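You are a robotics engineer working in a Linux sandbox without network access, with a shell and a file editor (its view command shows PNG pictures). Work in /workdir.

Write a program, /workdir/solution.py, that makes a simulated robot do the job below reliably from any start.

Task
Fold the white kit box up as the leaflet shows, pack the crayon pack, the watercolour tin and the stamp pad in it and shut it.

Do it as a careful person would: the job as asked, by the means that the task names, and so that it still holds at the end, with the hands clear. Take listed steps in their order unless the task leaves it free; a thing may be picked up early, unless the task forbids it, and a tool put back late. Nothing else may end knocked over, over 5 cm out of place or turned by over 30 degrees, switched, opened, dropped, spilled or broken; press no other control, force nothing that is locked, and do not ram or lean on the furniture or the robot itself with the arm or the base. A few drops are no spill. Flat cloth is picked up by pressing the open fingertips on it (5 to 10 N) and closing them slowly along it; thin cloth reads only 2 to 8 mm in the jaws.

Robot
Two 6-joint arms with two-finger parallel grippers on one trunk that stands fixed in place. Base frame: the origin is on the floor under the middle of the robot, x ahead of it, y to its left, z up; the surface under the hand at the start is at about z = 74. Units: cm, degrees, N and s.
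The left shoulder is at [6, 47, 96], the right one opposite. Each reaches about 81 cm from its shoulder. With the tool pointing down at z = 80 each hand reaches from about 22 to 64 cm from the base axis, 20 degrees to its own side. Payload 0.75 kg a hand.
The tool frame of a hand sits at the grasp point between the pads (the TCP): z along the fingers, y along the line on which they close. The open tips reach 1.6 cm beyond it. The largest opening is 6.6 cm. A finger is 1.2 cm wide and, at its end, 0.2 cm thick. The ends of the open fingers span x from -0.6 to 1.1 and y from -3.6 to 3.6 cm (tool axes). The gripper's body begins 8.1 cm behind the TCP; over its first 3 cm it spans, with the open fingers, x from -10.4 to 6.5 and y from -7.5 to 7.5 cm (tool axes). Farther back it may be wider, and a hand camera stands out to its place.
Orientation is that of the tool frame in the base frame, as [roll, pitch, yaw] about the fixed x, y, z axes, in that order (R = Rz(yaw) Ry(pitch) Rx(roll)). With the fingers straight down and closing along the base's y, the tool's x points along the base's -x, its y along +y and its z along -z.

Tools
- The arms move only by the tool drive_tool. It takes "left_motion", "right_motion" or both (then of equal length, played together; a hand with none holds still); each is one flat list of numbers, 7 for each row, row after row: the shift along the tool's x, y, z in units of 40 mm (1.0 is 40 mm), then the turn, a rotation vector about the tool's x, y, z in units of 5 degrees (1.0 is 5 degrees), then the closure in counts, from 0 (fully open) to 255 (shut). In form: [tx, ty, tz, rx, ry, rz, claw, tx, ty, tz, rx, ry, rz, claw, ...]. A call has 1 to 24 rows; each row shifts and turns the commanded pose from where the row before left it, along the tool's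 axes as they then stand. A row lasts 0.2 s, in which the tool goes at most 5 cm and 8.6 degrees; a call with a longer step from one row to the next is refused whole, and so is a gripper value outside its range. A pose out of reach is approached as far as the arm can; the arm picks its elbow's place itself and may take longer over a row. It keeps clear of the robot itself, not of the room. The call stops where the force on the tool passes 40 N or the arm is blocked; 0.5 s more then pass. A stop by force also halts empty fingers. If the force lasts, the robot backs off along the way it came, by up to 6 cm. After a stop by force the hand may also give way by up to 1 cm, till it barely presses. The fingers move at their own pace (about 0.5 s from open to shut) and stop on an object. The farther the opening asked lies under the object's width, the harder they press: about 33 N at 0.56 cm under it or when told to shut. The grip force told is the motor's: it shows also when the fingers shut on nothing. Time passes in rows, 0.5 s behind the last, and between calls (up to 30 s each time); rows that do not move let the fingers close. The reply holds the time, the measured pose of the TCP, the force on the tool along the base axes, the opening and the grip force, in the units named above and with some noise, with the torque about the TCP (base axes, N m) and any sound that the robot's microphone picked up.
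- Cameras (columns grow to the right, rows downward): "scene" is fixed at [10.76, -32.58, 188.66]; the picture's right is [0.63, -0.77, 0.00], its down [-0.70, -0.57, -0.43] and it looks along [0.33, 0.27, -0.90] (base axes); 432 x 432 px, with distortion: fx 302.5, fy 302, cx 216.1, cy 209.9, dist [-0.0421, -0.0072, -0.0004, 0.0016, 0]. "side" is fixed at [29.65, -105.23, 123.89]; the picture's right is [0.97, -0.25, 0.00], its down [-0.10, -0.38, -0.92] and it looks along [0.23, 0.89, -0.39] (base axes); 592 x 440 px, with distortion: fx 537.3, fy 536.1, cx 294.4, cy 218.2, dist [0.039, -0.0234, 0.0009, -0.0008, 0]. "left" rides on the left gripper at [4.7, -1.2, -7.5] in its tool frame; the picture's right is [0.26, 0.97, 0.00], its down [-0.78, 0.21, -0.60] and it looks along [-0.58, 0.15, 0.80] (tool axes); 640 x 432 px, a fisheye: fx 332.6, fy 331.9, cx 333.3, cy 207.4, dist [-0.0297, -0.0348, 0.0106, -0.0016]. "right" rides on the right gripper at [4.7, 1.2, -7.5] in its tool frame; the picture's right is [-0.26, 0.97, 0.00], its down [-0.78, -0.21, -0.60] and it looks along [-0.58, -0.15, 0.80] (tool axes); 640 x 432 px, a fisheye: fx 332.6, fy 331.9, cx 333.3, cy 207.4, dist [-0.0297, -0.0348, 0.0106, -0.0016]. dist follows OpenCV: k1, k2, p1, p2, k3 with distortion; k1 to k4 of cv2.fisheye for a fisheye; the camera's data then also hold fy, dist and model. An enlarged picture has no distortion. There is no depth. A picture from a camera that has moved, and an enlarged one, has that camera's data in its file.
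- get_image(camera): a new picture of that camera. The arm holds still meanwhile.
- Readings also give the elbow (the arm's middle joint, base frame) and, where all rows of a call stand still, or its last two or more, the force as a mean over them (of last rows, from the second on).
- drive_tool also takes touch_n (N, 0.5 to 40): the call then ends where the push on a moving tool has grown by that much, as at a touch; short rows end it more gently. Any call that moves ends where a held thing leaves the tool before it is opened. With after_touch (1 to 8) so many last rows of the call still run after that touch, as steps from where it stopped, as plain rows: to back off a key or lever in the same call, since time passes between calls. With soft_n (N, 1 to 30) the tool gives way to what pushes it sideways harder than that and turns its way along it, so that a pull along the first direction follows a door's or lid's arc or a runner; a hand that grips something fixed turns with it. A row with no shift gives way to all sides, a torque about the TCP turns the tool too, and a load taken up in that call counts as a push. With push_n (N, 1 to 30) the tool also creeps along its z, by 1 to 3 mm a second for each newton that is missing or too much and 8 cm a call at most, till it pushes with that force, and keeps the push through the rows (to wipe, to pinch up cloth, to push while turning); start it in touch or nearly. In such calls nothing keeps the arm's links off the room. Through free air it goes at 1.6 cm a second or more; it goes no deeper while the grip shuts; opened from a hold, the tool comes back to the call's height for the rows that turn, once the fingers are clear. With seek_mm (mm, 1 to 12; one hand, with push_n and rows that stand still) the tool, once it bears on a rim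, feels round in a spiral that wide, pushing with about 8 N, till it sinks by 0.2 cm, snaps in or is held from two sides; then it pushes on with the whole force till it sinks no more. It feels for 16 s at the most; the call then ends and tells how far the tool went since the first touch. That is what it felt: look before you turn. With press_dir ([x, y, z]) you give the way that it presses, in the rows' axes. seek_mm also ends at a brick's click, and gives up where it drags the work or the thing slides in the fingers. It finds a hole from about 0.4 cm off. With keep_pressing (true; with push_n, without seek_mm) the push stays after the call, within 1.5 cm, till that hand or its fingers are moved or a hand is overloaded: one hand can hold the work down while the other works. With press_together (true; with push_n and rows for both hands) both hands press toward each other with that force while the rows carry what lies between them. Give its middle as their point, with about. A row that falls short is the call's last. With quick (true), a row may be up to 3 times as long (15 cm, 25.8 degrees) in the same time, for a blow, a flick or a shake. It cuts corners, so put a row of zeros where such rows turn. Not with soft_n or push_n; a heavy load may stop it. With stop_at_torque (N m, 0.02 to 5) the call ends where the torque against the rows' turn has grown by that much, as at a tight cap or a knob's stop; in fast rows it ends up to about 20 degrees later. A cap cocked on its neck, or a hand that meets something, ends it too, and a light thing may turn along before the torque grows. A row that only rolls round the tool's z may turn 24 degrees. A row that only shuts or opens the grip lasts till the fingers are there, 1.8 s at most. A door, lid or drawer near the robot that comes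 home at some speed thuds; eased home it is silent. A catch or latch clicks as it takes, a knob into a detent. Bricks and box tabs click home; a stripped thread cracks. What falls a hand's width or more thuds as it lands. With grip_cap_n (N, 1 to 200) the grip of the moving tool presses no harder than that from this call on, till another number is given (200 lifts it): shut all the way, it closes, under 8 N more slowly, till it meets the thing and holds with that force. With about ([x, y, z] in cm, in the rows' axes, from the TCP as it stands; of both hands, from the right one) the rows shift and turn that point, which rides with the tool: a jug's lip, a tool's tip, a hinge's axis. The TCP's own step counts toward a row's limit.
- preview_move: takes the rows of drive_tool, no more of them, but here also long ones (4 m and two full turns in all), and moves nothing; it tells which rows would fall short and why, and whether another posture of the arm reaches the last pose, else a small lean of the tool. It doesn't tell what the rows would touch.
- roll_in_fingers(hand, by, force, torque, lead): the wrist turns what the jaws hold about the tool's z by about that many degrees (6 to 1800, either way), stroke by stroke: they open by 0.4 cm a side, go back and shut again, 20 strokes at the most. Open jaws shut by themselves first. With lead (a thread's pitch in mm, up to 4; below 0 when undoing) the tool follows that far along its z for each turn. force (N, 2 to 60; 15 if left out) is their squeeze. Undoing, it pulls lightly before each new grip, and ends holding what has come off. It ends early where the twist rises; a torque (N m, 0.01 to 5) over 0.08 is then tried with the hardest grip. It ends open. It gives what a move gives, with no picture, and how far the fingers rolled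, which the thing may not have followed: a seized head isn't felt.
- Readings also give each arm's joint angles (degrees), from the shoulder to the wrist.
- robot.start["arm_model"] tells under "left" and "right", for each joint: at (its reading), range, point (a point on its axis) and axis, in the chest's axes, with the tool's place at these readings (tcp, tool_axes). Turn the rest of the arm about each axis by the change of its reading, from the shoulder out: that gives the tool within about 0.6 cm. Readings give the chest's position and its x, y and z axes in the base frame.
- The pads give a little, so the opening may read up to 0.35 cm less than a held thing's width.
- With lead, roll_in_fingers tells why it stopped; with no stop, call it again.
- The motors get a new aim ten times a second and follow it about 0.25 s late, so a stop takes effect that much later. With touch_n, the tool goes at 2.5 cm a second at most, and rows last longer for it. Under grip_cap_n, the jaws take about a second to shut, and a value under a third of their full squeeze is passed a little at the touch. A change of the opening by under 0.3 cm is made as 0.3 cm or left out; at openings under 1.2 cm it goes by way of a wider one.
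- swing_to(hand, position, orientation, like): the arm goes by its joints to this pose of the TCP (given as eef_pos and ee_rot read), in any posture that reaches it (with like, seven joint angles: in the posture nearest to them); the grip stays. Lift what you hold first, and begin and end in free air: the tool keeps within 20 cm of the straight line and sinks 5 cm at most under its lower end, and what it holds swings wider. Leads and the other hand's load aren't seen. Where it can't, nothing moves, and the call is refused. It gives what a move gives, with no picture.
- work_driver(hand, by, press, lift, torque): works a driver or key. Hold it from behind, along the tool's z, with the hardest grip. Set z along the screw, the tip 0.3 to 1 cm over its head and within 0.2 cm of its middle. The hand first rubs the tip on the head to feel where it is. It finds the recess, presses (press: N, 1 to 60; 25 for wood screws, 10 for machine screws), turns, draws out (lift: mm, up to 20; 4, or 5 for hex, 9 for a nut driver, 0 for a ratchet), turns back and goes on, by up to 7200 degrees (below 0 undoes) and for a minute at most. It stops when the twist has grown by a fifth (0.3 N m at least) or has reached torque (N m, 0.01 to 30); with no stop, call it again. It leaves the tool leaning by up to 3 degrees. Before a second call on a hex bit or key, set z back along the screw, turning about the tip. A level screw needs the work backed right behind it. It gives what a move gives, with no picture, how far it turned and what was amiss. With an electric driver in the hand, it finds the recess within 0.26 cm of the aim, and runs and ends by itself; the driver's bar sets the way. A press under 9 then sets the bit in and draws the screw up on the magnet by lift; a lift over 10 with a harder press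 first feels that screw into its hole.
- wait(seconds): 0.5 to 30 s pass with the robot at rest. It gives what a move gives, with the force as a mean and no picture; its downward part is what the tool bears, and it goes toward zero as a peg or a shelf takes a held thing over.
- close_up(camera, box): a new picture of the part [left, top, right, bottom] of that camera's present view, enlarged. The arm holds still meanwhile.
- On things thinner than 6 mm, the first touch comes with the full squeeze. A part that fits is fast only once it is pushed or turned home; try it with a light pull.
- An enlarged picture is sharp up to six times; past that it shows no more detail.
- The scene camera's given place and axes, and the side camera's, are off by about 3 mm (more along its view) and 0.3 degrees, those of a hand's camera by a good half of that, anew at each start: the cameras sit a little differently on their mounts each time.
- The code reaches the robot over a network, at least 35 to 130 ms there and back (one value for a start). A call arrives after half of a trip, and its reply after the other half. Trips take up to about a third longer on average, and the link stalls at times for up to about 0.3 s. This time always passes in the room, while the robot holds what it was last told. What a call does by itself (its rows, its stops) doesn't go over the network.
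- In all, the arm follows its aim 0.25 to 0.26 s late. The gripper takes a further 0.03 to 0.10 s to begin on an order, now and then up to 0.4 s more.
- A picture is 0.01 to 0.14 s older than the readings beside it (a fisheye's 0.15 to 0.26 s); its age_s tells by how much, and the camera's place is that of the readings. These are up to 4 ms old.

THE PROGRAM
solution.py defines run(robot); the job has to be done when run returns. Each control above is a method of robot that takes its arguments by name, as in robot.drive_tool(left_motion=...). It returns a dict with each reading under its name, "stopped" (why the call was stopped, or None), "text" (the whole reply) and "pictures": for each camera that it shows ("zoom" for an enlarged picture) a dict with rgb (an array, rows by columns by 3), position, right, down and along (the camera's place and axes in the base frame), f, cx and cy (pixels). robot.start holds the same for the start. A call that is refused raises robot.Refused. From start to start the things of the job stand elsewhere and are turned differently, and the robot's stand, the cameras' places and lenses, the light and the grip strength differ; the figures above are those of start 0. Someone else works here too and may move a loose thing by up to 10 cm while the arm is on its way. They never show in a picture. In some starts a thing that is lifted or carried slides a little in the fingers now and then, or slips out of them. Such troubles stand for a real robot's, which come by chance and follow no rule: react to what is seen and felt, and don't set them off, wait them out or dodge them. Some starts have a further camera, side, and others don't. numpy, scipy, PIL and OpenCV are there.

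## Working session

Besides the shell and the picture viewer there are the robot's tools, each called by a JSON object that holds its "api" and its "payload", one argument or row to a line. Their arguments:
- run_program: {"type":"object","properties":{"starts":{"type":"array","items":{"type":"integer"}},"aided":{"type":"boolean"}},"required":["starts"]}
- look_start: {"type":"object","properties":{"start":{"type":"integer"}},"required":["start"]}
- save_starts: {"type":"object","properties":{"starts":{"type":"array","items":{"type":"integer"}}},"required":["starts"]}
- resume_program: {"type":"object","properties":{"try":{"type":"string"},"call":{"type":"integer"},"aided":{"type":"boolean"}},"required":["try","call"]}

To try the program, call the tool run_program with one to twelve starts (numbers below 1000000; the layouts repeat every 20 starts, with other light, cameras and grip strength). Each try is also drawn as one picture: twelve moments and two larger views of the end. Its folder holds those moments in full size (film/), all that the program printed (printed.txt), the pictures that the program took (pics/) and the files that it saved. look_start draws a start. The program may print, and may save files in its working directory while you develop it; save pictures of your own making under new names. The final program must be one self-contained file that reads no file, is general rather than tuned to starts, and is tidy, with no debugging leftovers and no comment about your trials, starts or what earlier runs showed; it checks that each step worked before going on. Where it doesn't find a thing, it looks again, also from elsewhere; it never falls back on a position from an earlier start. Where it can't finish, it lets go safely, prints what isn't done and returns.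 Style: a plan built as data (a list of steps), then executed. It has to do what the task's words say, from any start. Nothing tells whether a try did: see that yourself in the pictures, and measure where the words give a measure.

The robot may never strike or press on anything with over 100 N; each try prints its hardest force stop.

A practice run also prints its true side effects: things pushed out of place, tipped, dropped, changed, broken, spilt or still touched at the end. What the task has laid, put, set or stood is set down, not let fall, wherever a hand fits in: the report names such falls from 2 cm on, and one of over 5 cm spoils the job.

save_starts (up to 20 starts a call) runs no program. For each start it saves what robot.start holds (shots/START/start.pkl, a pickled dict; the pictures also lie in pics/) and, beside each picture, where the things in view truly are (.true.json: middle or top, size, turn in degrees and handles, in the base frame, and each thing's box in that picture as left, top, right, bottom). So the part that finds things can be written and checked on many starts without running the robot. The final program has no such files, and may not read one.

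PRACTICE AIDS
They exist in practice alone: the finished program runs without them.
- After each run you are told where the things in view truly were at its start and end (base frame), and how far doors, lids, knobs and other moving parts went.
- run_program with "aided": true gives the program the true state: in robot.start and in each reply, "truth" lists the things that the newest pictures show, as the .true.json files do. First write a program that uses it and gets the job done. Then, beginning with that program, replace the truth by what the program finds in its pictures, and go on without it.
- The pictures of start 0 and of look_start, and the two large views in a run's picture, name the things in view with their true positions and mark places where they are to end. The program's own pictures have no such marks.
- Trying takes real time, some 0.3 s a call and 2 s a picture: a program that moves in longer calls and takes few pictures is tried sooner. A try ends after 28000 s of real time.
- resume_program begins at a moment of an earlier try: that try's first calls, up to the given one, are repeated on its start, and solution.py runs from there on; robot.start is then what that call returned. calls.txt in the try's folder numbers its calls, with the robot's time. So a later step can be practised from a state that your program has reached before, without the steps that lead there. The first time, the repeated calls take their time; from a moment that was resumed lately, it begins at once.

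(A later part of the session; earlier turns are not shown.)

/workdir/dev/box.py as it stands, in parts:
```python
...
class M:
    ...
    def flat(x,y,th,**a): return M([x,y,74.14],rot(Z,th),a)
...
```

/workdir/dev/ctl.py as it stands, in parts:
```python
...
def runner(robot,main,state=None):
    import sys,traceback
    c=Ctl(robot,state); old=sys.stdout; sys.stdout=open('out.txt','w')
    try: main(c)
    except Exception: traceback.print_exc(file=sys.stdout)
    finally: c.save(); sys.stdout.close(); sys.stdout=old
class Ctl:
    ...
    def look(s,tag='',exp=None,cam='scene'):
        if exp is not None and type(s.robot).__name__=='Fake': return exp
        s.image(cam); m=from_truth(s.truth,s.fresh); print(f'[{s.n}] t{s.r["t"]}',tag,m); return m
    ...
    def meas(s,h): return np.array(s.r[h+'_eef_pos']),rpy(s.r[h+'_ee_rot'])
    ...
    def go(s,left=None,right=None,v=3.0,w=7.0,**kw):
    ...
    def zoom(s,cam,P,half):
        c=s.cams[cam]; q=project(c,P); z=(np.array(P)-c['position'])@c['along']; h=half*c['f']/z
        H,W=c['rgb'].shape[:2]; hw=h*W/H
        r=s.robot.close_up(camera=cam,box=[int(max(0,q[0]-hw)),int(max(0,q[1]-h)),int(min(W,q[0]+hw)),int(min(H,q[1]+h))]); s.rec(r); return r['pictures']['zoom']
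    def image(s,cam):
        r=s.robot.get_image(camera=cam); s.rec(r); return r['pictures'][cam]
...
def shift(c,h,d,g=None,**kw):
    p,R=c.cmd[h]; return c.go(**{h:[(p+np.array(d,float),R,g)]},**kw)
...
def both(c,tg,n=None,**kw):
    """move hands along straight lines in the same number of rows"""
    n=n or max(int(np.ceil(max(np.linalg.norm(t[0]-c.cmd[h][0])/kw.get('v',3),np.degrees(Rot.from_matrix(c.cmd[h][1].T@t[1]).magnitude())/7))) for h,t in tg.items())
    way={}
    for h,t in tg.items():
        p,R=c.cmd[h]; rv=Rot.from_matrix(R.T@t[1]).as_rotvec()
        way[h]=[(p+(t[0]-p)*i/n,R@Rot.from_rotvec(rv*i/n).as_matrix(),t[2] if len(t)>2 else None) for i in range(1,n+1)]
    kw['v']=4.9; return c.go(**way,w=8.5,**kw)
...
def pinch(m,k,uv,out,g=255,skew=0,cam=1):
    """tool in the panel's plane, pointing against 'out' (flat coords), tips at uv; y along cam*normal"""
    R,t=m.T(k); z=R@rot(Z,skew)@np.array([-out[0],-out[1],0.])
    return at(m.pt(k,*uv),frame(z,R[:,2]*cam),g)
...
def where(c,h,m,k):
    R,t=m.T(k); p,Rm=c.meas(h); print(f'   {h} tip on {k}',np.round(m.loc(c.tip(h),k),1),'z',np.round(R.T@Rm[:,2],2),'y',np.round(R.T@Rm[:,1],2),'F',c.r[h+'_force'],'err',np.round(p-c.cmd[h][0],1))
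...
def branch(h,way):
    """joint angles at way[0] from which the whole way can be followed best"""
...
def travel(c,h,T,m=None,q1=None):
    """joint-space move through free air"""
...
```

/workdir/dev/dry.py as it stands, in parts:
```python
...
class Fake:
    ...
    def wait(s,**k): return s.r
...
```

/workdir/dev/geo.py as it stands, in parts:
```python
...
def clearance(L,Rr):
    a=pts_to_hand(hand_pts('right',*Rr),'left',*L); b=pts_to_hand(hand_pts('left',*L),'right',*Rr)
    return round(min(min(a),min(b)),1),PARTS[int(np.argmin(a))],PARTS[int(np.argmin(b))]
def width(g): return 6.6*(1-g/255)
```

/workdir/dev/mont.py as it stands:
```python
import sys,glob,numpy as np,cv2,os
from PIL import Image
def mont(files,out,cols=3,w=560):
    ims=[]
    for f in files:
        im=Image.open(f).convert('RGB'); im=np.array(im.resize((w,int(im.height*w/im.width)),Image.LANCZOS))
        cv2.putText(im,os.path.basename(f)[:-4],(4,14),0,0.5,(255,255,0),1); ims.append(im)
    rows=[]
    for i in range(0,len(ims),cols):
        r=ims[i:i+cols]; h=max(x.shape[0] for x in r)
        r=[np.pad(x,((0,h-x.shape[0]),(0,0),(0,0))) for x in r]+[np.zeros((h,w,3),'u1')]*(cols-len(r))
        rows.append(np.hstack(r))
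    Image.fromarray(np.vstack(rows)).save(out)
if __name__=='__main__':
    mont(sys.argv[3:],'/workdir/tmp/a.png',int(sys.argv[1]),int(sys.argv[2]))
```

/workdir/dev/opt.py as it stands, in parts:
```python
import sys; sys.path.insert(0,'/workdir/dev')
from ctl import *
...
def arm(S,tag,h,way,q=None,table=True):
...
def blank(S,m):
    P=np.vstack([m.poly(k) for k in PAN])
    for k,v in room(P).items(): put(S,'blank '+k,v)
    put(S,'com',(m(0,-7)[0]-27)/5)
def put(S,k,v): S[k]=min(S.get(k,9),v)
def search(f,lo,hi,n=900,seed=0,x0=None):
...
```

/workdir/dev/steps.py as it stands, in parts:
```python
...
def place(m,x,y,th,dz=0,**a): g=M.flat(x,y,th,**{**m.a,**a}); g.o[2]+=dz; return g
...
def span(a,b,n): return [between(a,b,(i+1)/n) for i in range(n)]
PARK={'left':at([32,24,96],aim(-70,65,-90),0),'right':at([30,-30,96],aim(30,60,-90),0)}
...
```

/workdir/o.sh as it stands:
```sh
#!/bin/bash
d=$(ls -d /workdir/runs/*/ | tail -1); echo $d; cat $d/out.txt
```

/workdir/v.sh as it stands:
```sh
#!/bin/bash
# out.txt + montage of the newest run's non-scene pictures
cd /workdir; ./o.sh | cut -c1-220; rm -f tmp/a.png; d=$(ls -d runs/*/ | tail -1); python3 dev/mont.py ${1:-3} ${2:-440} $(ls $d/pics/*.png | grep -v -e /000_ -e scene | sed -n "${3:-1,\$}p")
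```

{"api": "resume_program", "payload": {
  "try": "runs/033_start4",
  "call": 27,
  "aided": true
}}

```text
start 4: the program ran to its end; ended at 147 s after 78 calls; force stops 0; side effects: none; picture: runs/041_start4/film.png
truly, at the start (base frame, cm): white kit box middle [39.1, -1.5, 74.1], turned -159.0 degrees; crayon pack middle [36.7, 34.2, 75.4], turned -100.0 degrees; white kit box inside top [39.1, -1.6, 74.3], turned -159.0 degrees; watercolour tin middle [45.7, 32.1, 75.4], turned -105.0 degrees; stamp pad middle [54.6, 29.9, 75.5], turned -99.0 degrees; white kit box right front ear middle [24.0, 4.3, 74.1], turned to -0.0 degrees (shut 90.0, open 0.0); white kit box right side middle [27.8, -5.8, 74.1], turned to 0.0 degrees (shut 90.0, open 0.0); white kit box front wall middle [35.2, 8.6, 74.1], turned to -0.0 degrees (shut 90.0, open 0.0); white kit box wall top middle [34.2, 11.4, 74.1], turned to -0.0 degrees (shut 90.0, open 0.0); white kit box inner wall middle [33.1, 14.2, 74.1], turned to -0.0 degrees (shut 90.0, open 0.0); white kit box right back ear middle [31.6, -15.8, 74.1], turned to 0.0 degrees (shut 90.0, open 0.0); white kit box back wall middle [42.9, -11.6, 74.1], turned to -0.0 degrees (shut 90.0, open 0.0); white kit box left front ear middle [46.5, 12.9, 74.1], turned to -0.0 degrees (shut 90.0, open 0.0); white kit box left side middle [50.3, 2.8, 74.1], turned to 0.0 degrees (shut 90.0, open 0.0); goods board middle [45.7, 32.1, 74.3], turned -103.0 degrees; white kit box left back ear middle [54.2, -7.2, 74.1], turned to 0.0 degrees (shut 90.0, open 0.0)
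truly, at the end (base frame, cm): white kit box middle [35.4, -5.7, 74.2], turned -160.0 degrees; crayon pack middle [36.7, 34.2, 75.4], turned -100.0 degrees; white kit box inside top [35.4, -5.9, 74.3], turned -160.0 degrees; watercolour tin middle [45.7, 32.1, 75.4], turned -105.0 degrees; stamp pad middle [54.6, 29.9, 75.5], turned -99.0 degrees; white kit box right back ear middle [29.5, -19.2, 76.7], turned to -0.9 degrees (shut 90.0, open 0.0); white kit box right lid wing middle [32.2, -29.6, 74.2], turned to 1.4 degrees (shut 90.0, open 0.0); white kit box inner wall middle [30.2, 9.0, 76.5], turned to 50.5 degrees (shut 90.0, open 0.0); white kit box lid middle [42.4, -25.6, 74.1], turned to -0.0 degrees (shut 90.0, open 0.0); goods board middle [45.7, 32.1, 74.3], turned -103.0 degrees; white kit box left front ear middle [41.2, 7.8, 76.7], turned to -1.1 degrees (shut 90.0, open 0.0); white kit box back wall middle [39.0, -15.9, 74.2], turned to -0.0 degrees (shut 90.0, open 0.0); white kit box lid flap middle [45.7, -34.9, 74.2], turned to 0.7 degrees (shut 90.0, open 0.0); white kit box wall top middle [30.7, 7.3, 74.3], turned to 4.8 degrees (shut 90.0, open 0.0); white kit box right side middle [26.0, -9.0, 76.8], turned to 78.3 degrees (shut 90.0, open 0.0); white kit box front wall middle [31.7, 4.5, 74.2], turned to 1.0 degrees (shut 90.0, open 0.0)
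truly, parts that move: white kit box right front ear turns from 90 (shut) to 0 (open) degrees: -0 at the start, -7.4 to -0 on the way, -1.3 at the end; white kit box right side turns from 90 (shut) to 0 (open) degrees: 0 at the start, -1.8 to 139.8 on the way, 78.3 at the end; white kit box front wall turns from 90 (shut) to 0 (open) degrees: -0 at the start, -0.3 to 7.7 on the way, 1 at the end; white kit box wall top turns from 90 (shut) to 0 (open) degrees: -0 at the start, -0 to 15.6 on the way, 4.8 at the end; white kit box inner wall turns from 90 (shut) to 0 (open) degrees: -0 at the start, -0 to 90.4 on the way, 50.5 at the end; white kit box right back ear turns from 90 (shut) to 0 (open) degrees: 0 at the start, -7.6 to 2.3 on the way, -0.9 at the end; white kit box back wall turns from 90 (shut) to 0 (open) degrees: -0 at the start, -2.4 to 3.2 on the way, -0 at the end; white kit box left front ear turns from 90 (shut) to 0 (open) degrees: -0 at the start, -3.8 to 1.7 on the way, -1.1 at the end
```

```bash
cd /workdir && ./v.sh 4 380
```

```text
/workdir/runs/041_start4/
[31] t31.6  o [35.9 -3.9 75.3] th 25.0 up [0. 6.] front=8 top=10 inner=11 Nb=2 back=3 lid=2
[34] t39.1 prebent o [41.5 -6.3 74.2] th 13.4 up [0. 0.] front=3 top=14 inner=90 Nb=1
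   left tip on inner [-7.8 15.8 -0.4] z [-0.3  -0.94 -0.14] y [ 0.05  0.13 -0.99] F [-7.0, 11.0, 2.6] err [ 0.4  0.2 -0. ]
[37] grip left 110 3.78 [3.8, -4.2, -4.0]
[39] t43.8 rest o [41.3 -5.3 74.2] th 10.2 up [ 0. -0.] top=5 inner=51 Nb=1
[45] grip left 255 0.19 [-2.0, 3.7, 4.5]
[46] t52.2 handle o [41.4 -5.  74.2] th 10.8 up [0. 0.] top=3 inner=53 Nb=1
   left tip on inner [-6.  15.2  0.2] z [-0. -1. -0.] y [ 0.03  0.   -1.  ] F [-2.0, 3.7, 4.5] err [0.2 0.2 0.2]
[48] t54.7 tilted o [44.8 -5.1 82.6] th 14.8 up [-36.   0.] top=4 inner=54 Nb=1 back=-1 F=2
   left tip on inner [-6.1 15.3 -0.1] z [-0.05 -1.   -0.01] y [ 0.05  0.01 -1.  ] F [-8.0, 4.6, 1.6] err [-0.2  0.2 -0.2]
[54] grip right 255 0.19 [-2.6, -5.9, 1.5]
[55] t63.3 both o [45.2 -5.  83. ] th 14.9 up [-36.  -2.] N=-2 front=3 top=5 inner=53 Nb=1 back=-2 F=1 lid=-1
   right tip on N [-11.1  -0.6  -0.4] z [ 1.    0.09 -0.02] y [-0.03  0.07 -1.  ] F [-2.6, -5.9, 1.5] err [-0.  -0.   0.6]
[56] grip left 110 3.78 [-0.8, -0.4, 1.0]
[59] t68.4 right only o [45.3 -4.9 83. ] th 15.1 up [-36.  -3.] N=-2 top=5 inner=51 Nb=1 back=-2 Ff=1 F=1 lid=-1
[61] t72.0 90 o [ 38.7 -17.   74.6] th 2.0 up [-1. -2.] N=87 front=2 top=5 inner=51 Nb=1 back=-2 Ff=2 F=1 lid=-1
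   right tip on N [-11.5   0.5  -0.1] z [ 0.99  0.14 -0.04] y [-0.06  0.09 -0.99] F [0.6, 0.5, 2.9] err [0.3 0.8 1. ]
[64] t78.8 140 o [ 37.9 -17.8  74.5] th 0.8 up [-0. -2.] Nf=-7 N=140 front=2 top=5 inner=51 Nb=-8 back=-2 Ff=2 F=1 Fb=1 lid=-1
   right tip on N [-11.8   1.   -0.3] z [ 0.99  0.15 -0.06] y [-0.07  0.06 -1.  ] F [-6.2, -2.7, 2.5] err [0.  0.4 0.7]
[67] grip right 110 3.78 [-2.1, -1.8, 2.6]
[70] t87.0 rest o [ 40.5 -12.8  74.2] th 9.8 up [0. 0.] Nf=-1 N=80 top=5 inner=50 Nb=-1 F=1
[76] grip left 255 0.19 [-7.1, 5.8, 2.9]
[77] t93.6 handle o [ 41.2 -13.1  74.4] th 11.9 up [-1. -0.] Nf=-1 N=80 top=4 inner=51 Nb=-1 F=1
   left tip on inner [ 6.2 15.6 -0. ] z [-0.   -1.   -0.01] y [ 0.05  0.01 -1.  ] F [-7.1, 5.8, 2.9] err [ 0.1  0.4 -0. ]
[79] t97.6 tilted o [ 31.1 -14.9  85.9] th 10.1 up [64. -0.] Nf=-1 N=80 front=1 top=4 inner=51 Nb=-1 F=1
   left tip on inner [ 6.9 15.3 -0.3] z [ 0.05 -1.   -0.  ] y [ 0.08  0.01 -1.  ] F [1.6, -5.0, 0.2] err [ 0.4  0.2 -0.7]
[87] grip right 255 0.19 [0.2, 0.1, -0.2]
[88] t112.2 both o [ 31.2 -14.8  85.9] th 10.4 up [64. -0.] Nf=-1 N=79 top=4 inner=51 Nb=-1 back=3
   right tip on F [10.8 -1.   0.2] z [-0.96  0.29  0.02] y [-0.03 -0.03 -1.  ] F [0.2, 0.1, -0.2] err [-0.  -0.1 -1. ]
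[89] grip left 110 3.78 [0.4, -1.7, 0.9]
[92] t120.2 right only o [ 31.2 -14.8  86.1] th 10.2 up [64.  0.] Nf=-1 N=79 top=4 inner=51 back=2
[94] t124.2 90 o [ 34.2 -19.8  75.3] th 31.5 up [6. 2.] Nf=-1 N=78 top=4 inner=51 back=2 F=84 lid=1
   right tip on F [10.7 -1.3 -0.3] z [-0.96  0.28 -0.04] y [ 0.02 -0.07 -1.  ] F [2.3, 0.8, 2.6] err [0.4 0.5 1. ]
[97] t131.7 140 o [ 34.4 -18.9  74.6] th 32.9 up [3. 0.] Nf=-1 N=78 top=5 inner=51 Ff=-4 F=136 Fb=-4
   right tip on F [10.2 -2.8 -0.2] z [-0.97  0.24 -0.07] y [ 0.04 -0.1  -0.99] F [-1.5, -2.3, 24.6] err [0.4 0.5 1.2]
[100] grip right 110 3.78 [-10.4, -9.5, 1.9]
[104] t146.9 rest o [35.4 -5.7 74.1] th 19.6 up [-0.  0.] Nf=-1 N=78 front=1 top=5 inner=50 Ff=-1 F=78 Fb=-1 Nw=1
```

View /workdir/tmp/a.png

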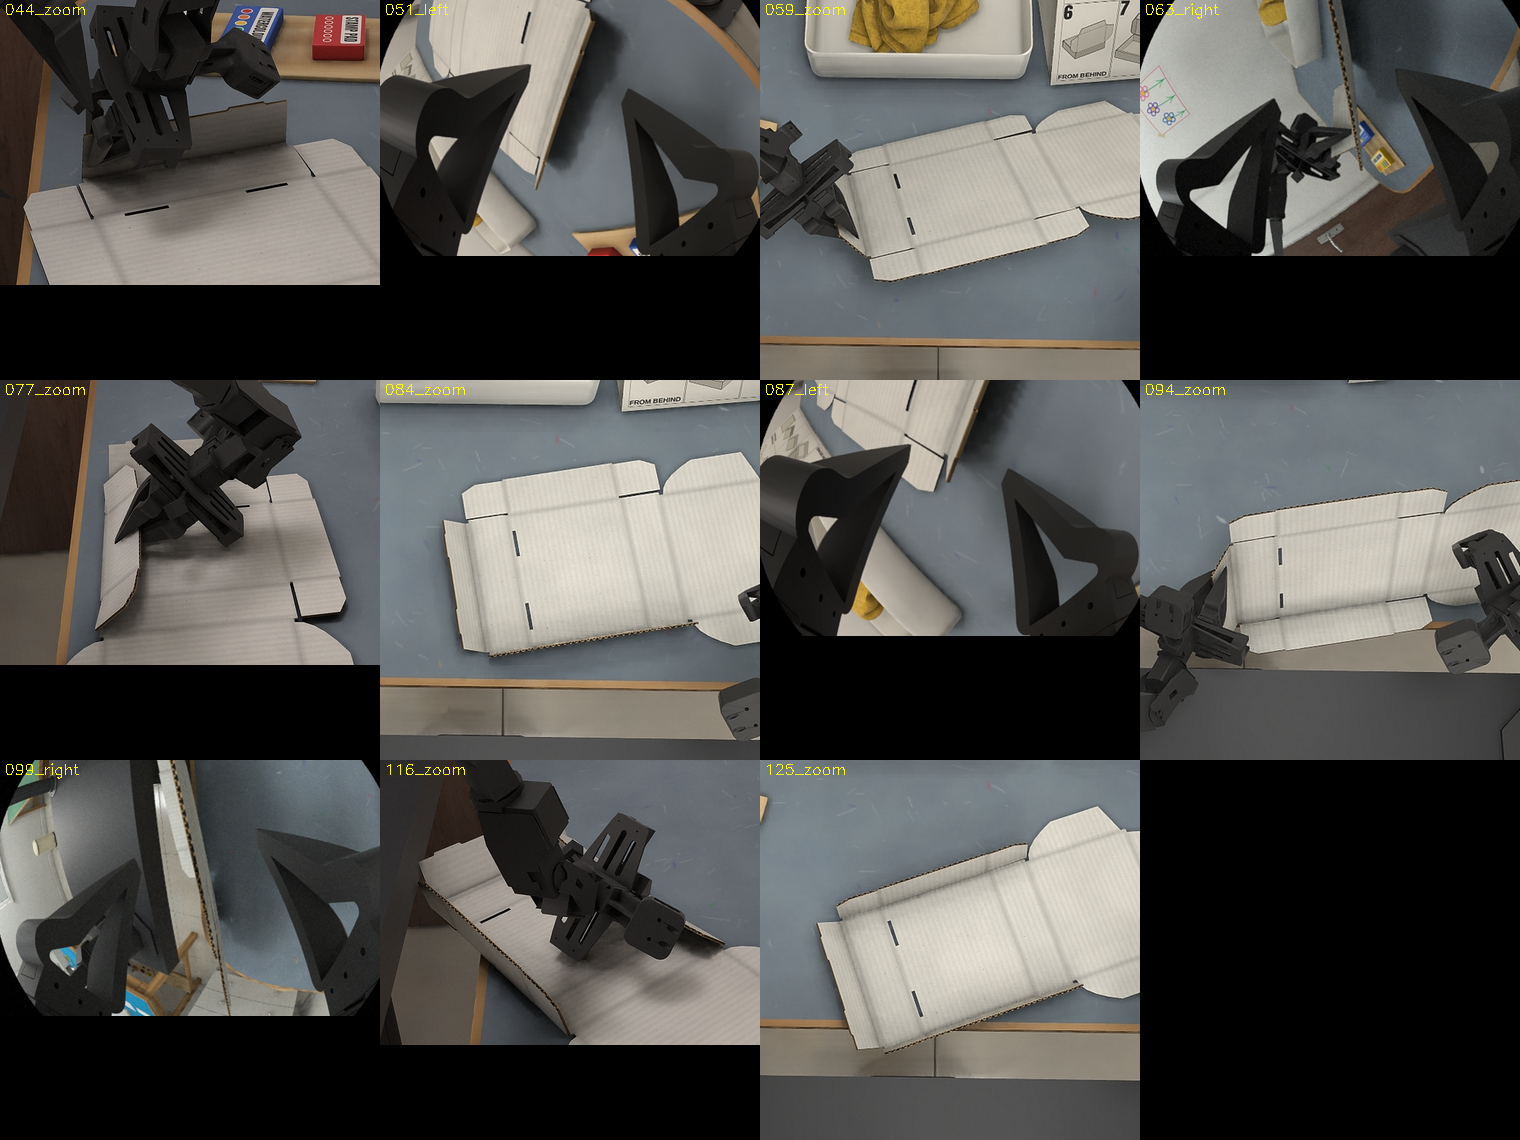

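```bash
cd /workdir
cat > tmp/t2.py <<'EOF'
import sys; sys.path.insert(0,'/workdir/dev')
from opt import *
def ear(m,k,g,cam,skew=0,d=0):
    s=1 if k[0]=='F' else -1; t=1 if k[1]=='f' else -1
    p,R,g=pinch(m,k,(12.3*s,11.6*t),(s,0),g,skew*s*t,cam); return p-R[:,2]*d,R,g
def pair(x,kl,kr,cl,cr):
    th,cx,cy,th2,cx2,cy2,sl,sr=x; S={}; L=[];R=[]
    for f in np.linspace(0,1,9):
        m=M.flat(cx+(cx2-cx)*f,cy+(cy2-cy)*f,th+(th2-th)*f,N=80,F=80,top=5,inner=50,**{kl:140*f,kr:140*f})
        if f in(0,1): blank(S,m)
        if f==0: L.append(ear(m,kl,0,cl,sl,5)); R.append(ear(m,kr,0,cr,sr,5))
        L.append(ear(m,kl,255,cl,sl)); R.append(ear(m,kr,255,cr,sr))
    arm(S,'L','left',L); arm(S,'R','right',R)
    for i in(0,3,5,7,9): put(S,'hands',clearance((*L[i][:2],width(L[i][2])),(*R[i][:2],width(R[i][2])))[0]/2.5)
    put(S,'move',2.5-np.hypot(cx2-cx,cy2-cy)/8-abs(th2-th)/25)
    return S
kl,kr=sys.argv[1:3]
for cl in(1,-1):
  for cr in(1,-1):
    print(kl,kr,cl,cr,end=' '); search(lambda x:pair(x,kl,kr,cl,cr),[-25,33,-10,-25,33,-10,-35,-35],[30,44,2,30,44,2,35,35],200,x0=[0,37,-3,0,37,-3,0,0])
EOF
(python3 tmp/t2.py Nf Nb; python3 tmp/t2.py Ff Nb) > tmp/o1 & (python3 tmp/t2.py Ff Fb; python3 tmp/t2.py Nf Fb) > tmp/o2; wait; cat tmp/o1 tmp/o2
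```

```text
Nf Nb 1 1 [ -5.3  42.7  -7.4  -3.6  42.4  -2.3 -17.7   4.1] 0.23 [('hands', 0.24), ('L platform', 1.02), ('R limit', 1.02), ('L limit', 1.07), ('L elbow', 1.09)]
Nf Nb 1 -1 [ -2.7  43.3  -3.1  -8.3  42.7  -2.1 -22.7  15.7] 0.33 [('hands', 0.4), ('L platform', 0.69), ('R limit', 0.74), ('L wrist', 0.75), ('L limit', 0.94)]
Nf Nb -1 1 [ -4.1  40.9  -3.   -3.   40.   -7.7 -35.    4.5] 0.32 [('hands', 0.36), ('L wrist', 0.77), ('L limit', 0.77), ('R limit', 0.8), ('L elbow', 0.94)]
Nf Nb -1 -1 [-19.5  42.5  -5.7 -25.   39.3  -4.9 -34.9  19.2] 0.19 [('hands', 0.24), ('L wrist', 0.48), ('R wrist', 0.73), ('R platform', 0.85), ('L limit', 0.86)]
Ff Nb 1 1 [  6.7  40.1  -5.8   9.3  35.9   2.   21.3 -13.8] 0.43 [('L limit', 0.5), ('L elbow', 0.77), ('hands', 0.84), ('blank goods', 0.89), ('R platform', 0.93)]
Ff Nb 1 -1 [29.8 34.5 -4.   7.7 33.   0.9 21.7 -1.7] 0.46 [('L limit', 0.59), ('hands', 0.8), ('R limit', 0.83), ('L elbow', 0.86), ('R platform', 0.88)]
Ff Nb -1 1 [28.8 33.3 -4.8 28.6 34.4 -2.  -6.  -4. ] 1.03 [('blank platform', 1.12), ('L elbow', 1.35), ('L limit', 1.38), ('R wrist', 1.5), ('R platform', 1.58)]
Ff Nb -1 -1 [13.4 36.2 -4.4  2.7 33.   0.8  1.7  2.4] 0.74 [('L limit', 0.93), ('R platform', 1.01), ('L elbow', 1.02), ('R limit', 1.02), ('com', 1.27)]
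Ff Fb 1 1 [-19.8  33.8   1.4  -7.3  34.1  -0.2   3.7 -18. ] 0.08 [('hands', 0.2), ('L limit', 0.3), ('L elbow', 0.37), ('R limit', 0.72), ('R elbow', 0.82)]
Ff Fb 1 -1 [-2.3 36.4 -4.3 21.7 36.8 -4.2  5.2 12.9] -0.6 [('hands', -0.6), ('R limit', 0.28), ('L limit', 0.3), ('L elbow', 0.51), ('R elbow', 0.55)]
Ff Fb -1 1 [-11.   35.1  -3.8   2.1  33.8  -0.6  14.3 -18.3] 0.11 [('hands', 0.2), ('L limit', 0.38), ('R limit', 0.51), ('L elbow', 0.52), ('R elbow', 0.78)]
Ff Fb -1 -1 [ 23.3  33.6  -5.5  -2.2  35.1   1.1 -16.8   3.8] 0.09 [('hands', 0.2), ('R limit', 0.35), ('L limit', 0.43), ('R elbow', 0.58), ('L elbow', 0.6)]
Nf Fb 1 1 [-8.7 37.4 -6.8  3.7 33.2 -5.2  9.6  3.9] 0.83 [('L platform', 0.96), ('R limit', 1.15), ('R elbow', 1.19), ('L limit', 1.21), ('L elbow', 1.23)]
Nf Fb 1 -1 [-18.9  40.1  -6.5  -6.3  34.5   0.4  -1.   15.2] 0.36 [('R limit', 0.45), ('R elbow', 0.66), ('L platform', 0.76), ('L limit', 0.77), ('move', 0.88)]
Nf Fb -1 1 [-22.4  37.4  -8.6 -25.   37.7  -7.   -7.7  -7. ] 1.32 [('com', 1.54), ('R elbow', 1.58), ('R limit', 1.61), ('L elbow', 1.64), ('L limit', 1.7)]
Nf Fb -1 -1 [-13.8  38.1  -4.3 -22.8  36.6  -8.8 -20.3  24.1] 0.71 [('R limit', 0.87), ('hands', 0.92), ('L wrist', 1.04), ('L limit', 1.13), ('R wrist', 1.27)]
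```

```bash
cd /workdir && cat >> dev/steps.py <<'EOF'
def ear(m,k,g,cam,skew=0,d=0):
    s=1 if k[0]=='F' else -1; t=1 if k[1]=='f' else -1
    p,R,g=pinch(m,k,(12.3*s,11.6*t),(s,0),g,skew*s*t,cam); return p-R[:,2]*d,R,g
def carry2(c,ks,m0,ms,**kw):
    """both hands carry their panels through the states ms, in step"""
    H={h:((c.cmd[h][0]-m0.T(k)[1])@m0.T(k)[0],m0.T(k)[0].T@c.cmd[h][1]) for h,k in ks.items()}
    c.go(**{h:[(m.T(k)[1]+m.T(k)[0]@H[h][0],m.T(k)[0]@H[h][1]) for m in ms] for h,k in ks.items()},v=4.9,w=8.5,**kw); return ms[-1]
def ears(c,m,spec,G,end,top=140):
    ks={h:s[0] for h,s in spec.items()}; G=place(m,*G)
    for h,(k,cam,skew) in spec.items():
        q=branch(h,[ear(x,k,0,cam,skew) for x in [m]+span(m,G.w(**{k:top}),8)])
        T=ear(m,k,60,cam,skew,6); travel(c,h,T,m,q); shift(c,h,T[0]-c.meas(h)[0]); c.image(h)
    both(c,{h:(c.cmd[h][0]+c.cmd[h][1][:,2]*6,c.cmd[h][1]) for h in spec},v=2)
    both(c,{h:(c.cmd[h][0]+ear(m,k,60,cam,skew)[0]-c.meas(h)[0],c.cmd[h][1]) for h,(k,cam,skew) in spec.items()})
    both(c,{h:(*c.cmd[h],255) for h in spec},n=3); m1=c.look('ears held',m)
    for h in ks: where(c,h,m1,ks[h])
    A=lambda a:{k:a for k in ks.values()}
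    m=carry2(c,ks,m,span(m,G.w(**A(top)),24)); c.wait(3); m1=c.look('ears over',m); c.zoom('scene',m(0,0),22); c.zoom('side',m(0,0,3),15)
    for h in ks: where(c,h,m1,ks[h])
    m=carry2(c,ks,m,span(m,G.w(**A(84)),9)+span(G.w(**A(84)),place(m,*end,**A(84)),9))
    both(c,{h:(*c.cmd[h],150) for h in spec},n=3)
    both(c,{h:(c.cmd[h][0]-c.cmd[h][1][:,2]*6,c.cmd[h][1]) for h in spec})
    for h in ks: travel(c,h,PARK[h],m)
    m=c.look('rest',m); c.zoom('scene',m(0,0),22); return m
def ears1(c,m): return ears(c,m,{'left':('Ff',-1,-6),'right':('Nb',1,-4)},(34.5,-3,25),(37.5,-7,-15))
def ears2(c,m): return ears(c,m,{'left':('Nf',-1,-7),'right':('Fb',1,-7)},(37.5,-7,-22),(38,-6,0))
EOF
cat > solution.py <<'EOF'
import sys; sys.path.insert(0,'/workdir/dev')
from steps import *
def run(robot): runner(robot,main,('/workdir/runs/041_start4',104))
def main(c):
    m=c.look('',M.flat(35.4,-5.7,19.6,N=78,F=78,top=5,inner=50))
    m=ears1(c,m); m=ears2(c,m)
EOF
tail -3 runs/041_start4/calls.txt; V=1 python3 dev/dry.py runs/041_start4 104 | cut -c1-200 | tail -50
```

```text
103 146.9 s drive_tool
104 147.0 s get_image
105 147.2 s close_up
   left tip on Ff [12.3 11.6  0. ] z [-0.99  0.1  -0.  ] y [ 0. -0. -1.] F [0, 0, 0] err [ 0. -0.  0.]
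   right tip on Nb [-12.3 -11.6   0. ] z [ 1.   -0.07  0.  ] y [-0.  0.  1.] F [0, 0, 0] err [0. 0. 0.]
   left tip on Ff [12.3 11.6 -0. ] z [-0.99  0.1  -0.  ] y [-0.  0. -1.] F [0, 0, 0] err [ 0. -0.  0.]
   right tip on Nb [-12.3 -11.6   0. ] z [ 1.   -0.07 -0.  ] y [ 0. -0.  1.] F [0, 0, 0] err [0. 0. 0.]
Traceback (most recent call last):
  File "/workdir/dev/ctl.py", line 15, in runner
    try: main(c)
         ~~~~^^^
  File "/workdir/solution.py", line 6, in main
    m=ears1(c,m); m=ears2(c,m)
  File "/workdir/dev/steps.py", line 66, in ears1
    def ears1(c,m): return ears(c,m,{'left':('Ff',-1,-6),'right':('Nb',1,-4)},(34.5,-3,25),(37.5,-7,-15))
                           ~~~~^^^^^^^^^^^^^^^^^^^^^^^^^^^^^^^^^^^^^^^^^^^^^^^^^^^^^^^^^^^^^^^^^^^^^^^^^^
  File "/workdir/dev/steps.py", line 61, in ears
    m=carry2(c,ks,m,span(m,G.w(**A(84)),9)+span(G.w(**A(84)),place(m,*end,**A(84)),9))
  File "/workdir/dev/steps.py", line 48, in carry2
    c.go(**{h:[(m.T(k)[1]+m.T(k)[0]@H[h][0],m.T(k)[0]@H[h][1]) for m in ms] for h,k in ks.items()},v=4.9,w=8.5,**kw); return ms[-1]
    ~~~~^^^^^^^^^^^^^^^^^^^^^^^^^^^^^^^^^^^^^^^^^^^^^^^^^^^^^^^^^^^^^^^^^^^^^^^^^^^^^^^^^^^^^^^^^^^^^^^^^^^^^^^^^^^^
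  File "/workdir/dev/ctl.py", line 72, in go
    if q1 is None or (q1<LO).any() or (q1>HI).any() or np.abs(q1-q).max()>45: raise RuntimeError(f'path {h} {np.round(p1,1)} {np.round(q)} -> {q1}')
                                                                              ^^^^^^^^^^^^^^^^^^^^^^^^^^^^^^^^^^^^^^^^^^^^^^^^^^^^^^^^^^^^^^^^^^^^^^
RuntimeError: path left [42.9  3.3 79.2] [45. 66. 32. 14. 93. 46.] -> None
```

```bash
cd /workdir && sed -i 's/(34.5,-3,25),(37.5,-7,-15))/(34.5,-3,25),(35.5,-1.5,-5))/' dev/steps.py && python3 dev/dry.py runs/041_start4 104 | cut -c1-200 | tail -50
```

```text
  File "/workdir/solution.py", line 6, in main
    if q1 is None or (q1<LO).any() or (q1>HI).any() or np.abs(q1-q).max()>45: raise RuntimeError(f'path {h} {np.round(p1,1)} {np.round(q)} -> {q1}')
RuntimeError: path left [43.3  6.  79.2] [44. 66. 34. 12. 95. 36.] -> [ 43.87289845  70.67074274  23.26051738  10.84747399 100.44023891  33.42910814]
```

```bash
cd /workdir && cat > tmp/t3.py <<'EOF'
import sys; sys.path.insert(0,'/workdir/dev')
from opt import *
from steps import ear,span
def P(x,**a): return M.flat(*x,N=80,F=80,top=5,inner=50,**a)
def pair(S,tag,kl,kr,cl,cr,sl,sr,A,B,C):
    a=lambda v:{kl:v,kr:v}; ms=[P(A)]+span(P(A),P(B,**a(140)),8)+span(P(B,**a(140)),P(C,**a(84)),4)
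    for m in(ms[0],ms[8],ms[-1]): blank(S,m)
    L=[ear(ms[0],kl,0,cl,sl,6)]+[ear(m,kl,255,cl,sl) for m in ms]+[ear(ms[-1],kl,0,cl,sl,6)]
    R=[ear(ms[0],kr,0,cr,sr,6)]+[ear(m,kr,255,cr,sr) for m in ms]+[ear(ms[-1],kr,0,cr,sr,6)]
    arm(S,tag+'L','left',L); arm(S,tag+'R','right',R)
    for i in(5,7,9): put(S,tag+'hands',clearance((*L[i][:2],0),(*R[i][:2],0))[0]/2.5)
def f(x,c):
    S={}; A,B,C,D=x[0:3],x[3:6],x[6:9],x[9:12]
    pair(S,'1','Ff','Nb',c[0],c[1],x[12],x[13],A,B,C); pair(S,'2','Nf','Fb',c[2],c[3],x[14],x[15],C,D,D); return S
for c in eval(sys.argv[1]):
    print(c,end=' '); search(lambda x:f(x,c),[33,-10,-25]*4+[-25]*4,[44,2,30]*4+[25]*4,500,x0=[34.5,-3,25,34.5,-1,20,34.5,1,0,37,-6,-10,0,0,0,0])
EOF
python3 tmp/t3.py "[(-1,1,-1,1)]" > tmp/o1 & python3 tmp/t3.py "[(-1,1,1,1)]" > tmp/o2; wait; cat tmp/o1 tmp/o2
```

```text
(-1, 1, -1, 1) [ 39.6   0.2   9.5  35.2   2.   26.5  35.9   2.  -18.4  36.1  -7.4 -20.9  13.3   0.6  -5.8   5.8] 0.8 [('blank goods', 0.89), ('1L limit', 1.17), ('1L elbow', 1.18), ('com', 1.32), ('blank platform', 1.39)]
(-1, 1, 1, 1) [35.3 -2.3 23.3 34.  -1.1 30.  34.8  0.5 -4.6 33.3 -6.3  2.3  8.3  3.8  5.7  9.1] 0.74 [('2L platform', 0.86), ('blank platform', 1.12), ('1L limit', 1.19), ('1L elbow', 1.2), ('2L limit', 1.23)]
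```

```bash
cd /workdir && python3 - <<'EOF'
s=open('dev/steps.py').read()
s=s.replace("{'left':('Ff',-1,-6),'right':('Nb',1,-4)},(34.5,-3,25),(35.5,-1.5,-5))","{'left':('Ff',-1,10),'right':('Nb',1,0)},(35,1,26),(35.5,1.5,-16))")
s=s.replace("{'left':('Nf',-1,-7),'right':('Fb',1,-7)},(37.5,-7,-22),(38,-6,0))","{'left':('Nf',-1,-5),'right':('Fb',1,5)},(36.5,-7.4,-21),(38,-6,0))")
open('dev/steps.py','w').write(s)
EOF
python3 dev/dry.py runs/041_start4 104 | cut -c1-200 | tail -50
```

```text
  CLOSE travel 126 left 1.368378327557764 2.5
```

{"api": "resume_program", "payload": {
  "try": "runs/041_start4",
  "call": 104,
  "aided": true
}}

```text
start 4: the program ran to its end; ended at 236 s after 48 calls; force stops 0; side effects: none; picture: runs/042_start4/film.png
truly, at the start (base frame, cm): white kit box middle [39.1, -1.5, 74.1], turned -159.0 degrees; crayon pack middle [36.7, 34.2, 75.4], turned -100.0 degrees; white kit box inside top [39.1, -1.6, 74.3], turned -159.0 degrees; watercolour tin middle [45.7, 32.1, 75.4], turned -105.0 degrees; stamp pad middle [54.6, 29.9, 75.5], turned -99.0 degrees; white kit box right front ear middle [24.0, 4.3, 74.1], turned to -0.0 degrees (shut 90.0, open 0.0); white kit box right side middle [27.8, -5.8, 74.1], turned to 0.0 degrees (shut 90.0, open 0.0); white kit box front wall middle [35.2, 8.6, 74.1], turned to -0.0 degrees (shut 90.0, open 0.0); white kit box wall top middle [34.2, 11.4, 74.1], turned to -0.0 degrees (shut 90.0, open 0.0); white kit box inner wall middle [33.1, 14.2, 74.1], turned to -0.0 degrees (shut 90.0, open 0.0); white kit box right back ear middle [31.6, -15.8, 74.1], turned to 0.0 degrees (shut 90.0, open 0.0); white kit box back wall middle [42.9, -11.6, 74.1], turned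 to -0.0 degrees (shut 90.0, open 0.0); white kit box left front ear middle [46.5, 12.9, 74.1], turned to -0.0 degrees (shut 90.0, open 0.0); white kit box left side middle [50.3, 2.8, 74.1], turned to 0.0 degrees (shut 90.0, open 0.0); goods board middle [45.7, 32.1, 74.3], turned -103.0 degrees; white kit box left back ear middle [54.2, -7.2, 74.1], turned to 0.0 degrees (shut 90.0, open 0.0)
truly, at the end (base frame, cm): white kit box middle [38.0, -5.9, 74.2], turned -180.0 degrees; crayon pack middle [36.7, 34.2, 75.4], turned -100.0 degrees; white kit box inside top [38.0, -6.0, 74.3], turned -180.0 degrees; watercolour tin middle [45.7, 32.1, 75.4], turned -105.0 degrees; stamp pad middle [54.6, 29.9, 75.5], turned -99.0 degrees; white kit box right lid wing middle [27.1, -27.4, 74.2], turned to 1.4 degrees (shut 90.0, open 0.0); white kit box lid middle [38.1, -27.0, 74.2], turned to -0.0 degrees (shut 90.0, open 0.0); white kit box lid flap middle [38.1, -36.8, 74.2], turned to 0.7 degrees (shut 90.0, open 0.0); white kit box right back ear middle [31.1, -14.1, 77.2], turned to 82.8 degrees (shut 90.0, open 0.0); white kit box inner wall middle [38.0, 9.7, 76.5], turned to 50.4 degrees (shut 90.0, open 0.0); goods board middle [45.7, 32.1, 74.3], turned -103.0 degrees; white kit box back wall middle [38.0, -16.7, 74.2], turned to 0.0 degrees (shut 90.0, open 0.0); white kit box wall top middle [38.0, 8.0, 74.3], turned to 4.7 degrees (shut 90.0, open 0.0); white kit box right front ear middle [31.0, 2.5, 77.2], turned to 79.1 degrees (shut 90.0, open 0.0); white kit box left back ear middle [45.1, -14.3, 77.3], turned to 78.1 degrees (shut 90.0, open 0.0); white kit box left lid wing middle [49.1, -27.3, 74.2], turned to 0.4 degrees (shut 90.0, open 0.0)
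truly, parts that move: white kit box right front ear turns from 90 (shut) to 0 (open) degrees: -0 at the start, -7.4 to 138.1 on the way, 79.1 at the end; white kit box right side turns from 90 (shut) to 0 (open) degrees: 0 at the start, -1.8 to 139.8 on the way, 80.4 at the end; white kit box front wall turns from 90 (shut) to 0 (open) degrees: -0 at the start, -0.3 to 7.7 on the way, 1 at the end; white kit box wall top turns from 90 (shut) to 0 (open) degrees: -0 at the start, -0 to 15.6 on the way, 4.7 at the end; white kit box inner wall turns from 90 (shut) to 0 (open) degrees: -0 at the start, -0 to 90.4 on the way, 50.4 at the end; white kit box right back ear turns from 90 (shut) to 0 (open) degrees: 0 at the start, -7.6 to 144.1 on the way, 82.8 at the end; white kit box back wall turns from 90 (shut) to 0 (open) degrees: -0 at the start, -2.4 to 3.2 on the way, 0 at the end; white kit box left front ear turns from 90 (shut) to 0 (open) degrees: -0 at the start, -3.8 to 143.4 on the way, 82.3 at the end
```

```bash
cd /workdir && ./v.sh 5 300
```

```text
/workdir/runs/042_start4/
[105] t147.0  o [35.4 -5.7 74.1] th 19.6 up [-0.  0.] Nf=-1 N=78 front=1 top=5 inner=50 Ff=-1 F=78 Fb=-1 Nw=1
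[117] t170.4 ears held o [35.3 -5.7 74.2] th 19.8 up [-0.  0.] Nf=-1 N=77 top=5 inner=50 Nb=4 Ff=2 F=78 Fb=-1 Nw=1
   left tip on Ff [12.  11.5 -0.1] z [-0.99 -0.16  0.  ] y [ 0.01 -0.06 -1.  ] F [-1.2, 1.4, 2.7] err [ 0.1  0.3 -0.1]
   right tip on Nb [-12.1 -11.6  -0.1] z [ 1.    0.02 -0.01] y [ 0.01 -0.09  1.  ] F [-0.3, -2.7, 4.0] err [-0.   0.2  0.7]
[120] t179.8 ears over o [35.6  1.4 74.3] th 26.1 up [ 0. -1.] Nf=-1 N=80 front=1 top=5 inner=50 Nb=144 back=-1 Ff=143 F=80 Fb=-1 Nw=1
   left tip on Ff [12.2 11.   0.1] z [-0.98 -0.19 -0.01] y [ 0.02 -0.06 -1.  ] F [-3.5, 7.3, 4.5] err [0.5 0.7 0.1]
   right tip on Nb [-12.2 -11.2   0.1] z [ 1.   -0.04 -0.01] y [ 0.01 -0.09  1.  ] F [-3.8, -9.4, 2.9] err [ 0.  -0.1  0.7]
[129] t197.8 rest o [36.1  1.3 74.2] th -15.3 up [ 0. -0.] Nf=-1 N=80 top=5 inner=50 Nb=83 Ff=82 F=79 Fb=-1 Nw=1
[140] t212.5 ears held o [36.1  1.3 74.2] th -15.5 up [ 0. -0.] Nf=-5 N=79 top=5 inner=50 Nb=83 Ff=82 F=80 Fb=-5 Nw=1
   left tip on Nf [-11.9  11.7   0.3] z [ 1.   0.1 -0. ] y [-0.01  0.06 -1.  ] F [0.7, -1.9, 1.6] err [ 0.2  0.  -0.1]
   right tip on Fb [ 11.5 -11.8   0.1] z [-1.    0.1   0.03] y [0.03 0.07 1.  ] F [4.1, 1.2, -0.3] err [0.  0.2 0.1]
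[143] t221.8 ears over o [37.  -7.4 74.6] th -19.1 up [ 2. -2.] Nf=138 N=82 front=2 top=5 inner=50 Nb=83 back=-2 Ff=82 F=84 Fb=137 Nw=1
   left tip on Nf [-11.9  11.2  -0.4] z [ 1.    0.07 -0.03] y [-0.03  0.06 -1.  ] F [-4.2, 9.2, 3.2] err [ 0.4  0.5 -0.1]
   right tip on Fb [ 11.4 -12.1  -0.1] z [-1.   -0.02 -0.05] y [-0.06  0.08  1.  ] F [-4.3, -6.6, 0.3] err [0.2 0.3 0.7]
[151] t235.9 rest o [38.  -5.9 74.2] th 0.2 up [0. 0.] Nf=79 N=80 front=1 top=5 inner=50 Nb=83 Ff=82 F=79 Fb=78 Nw=1
```

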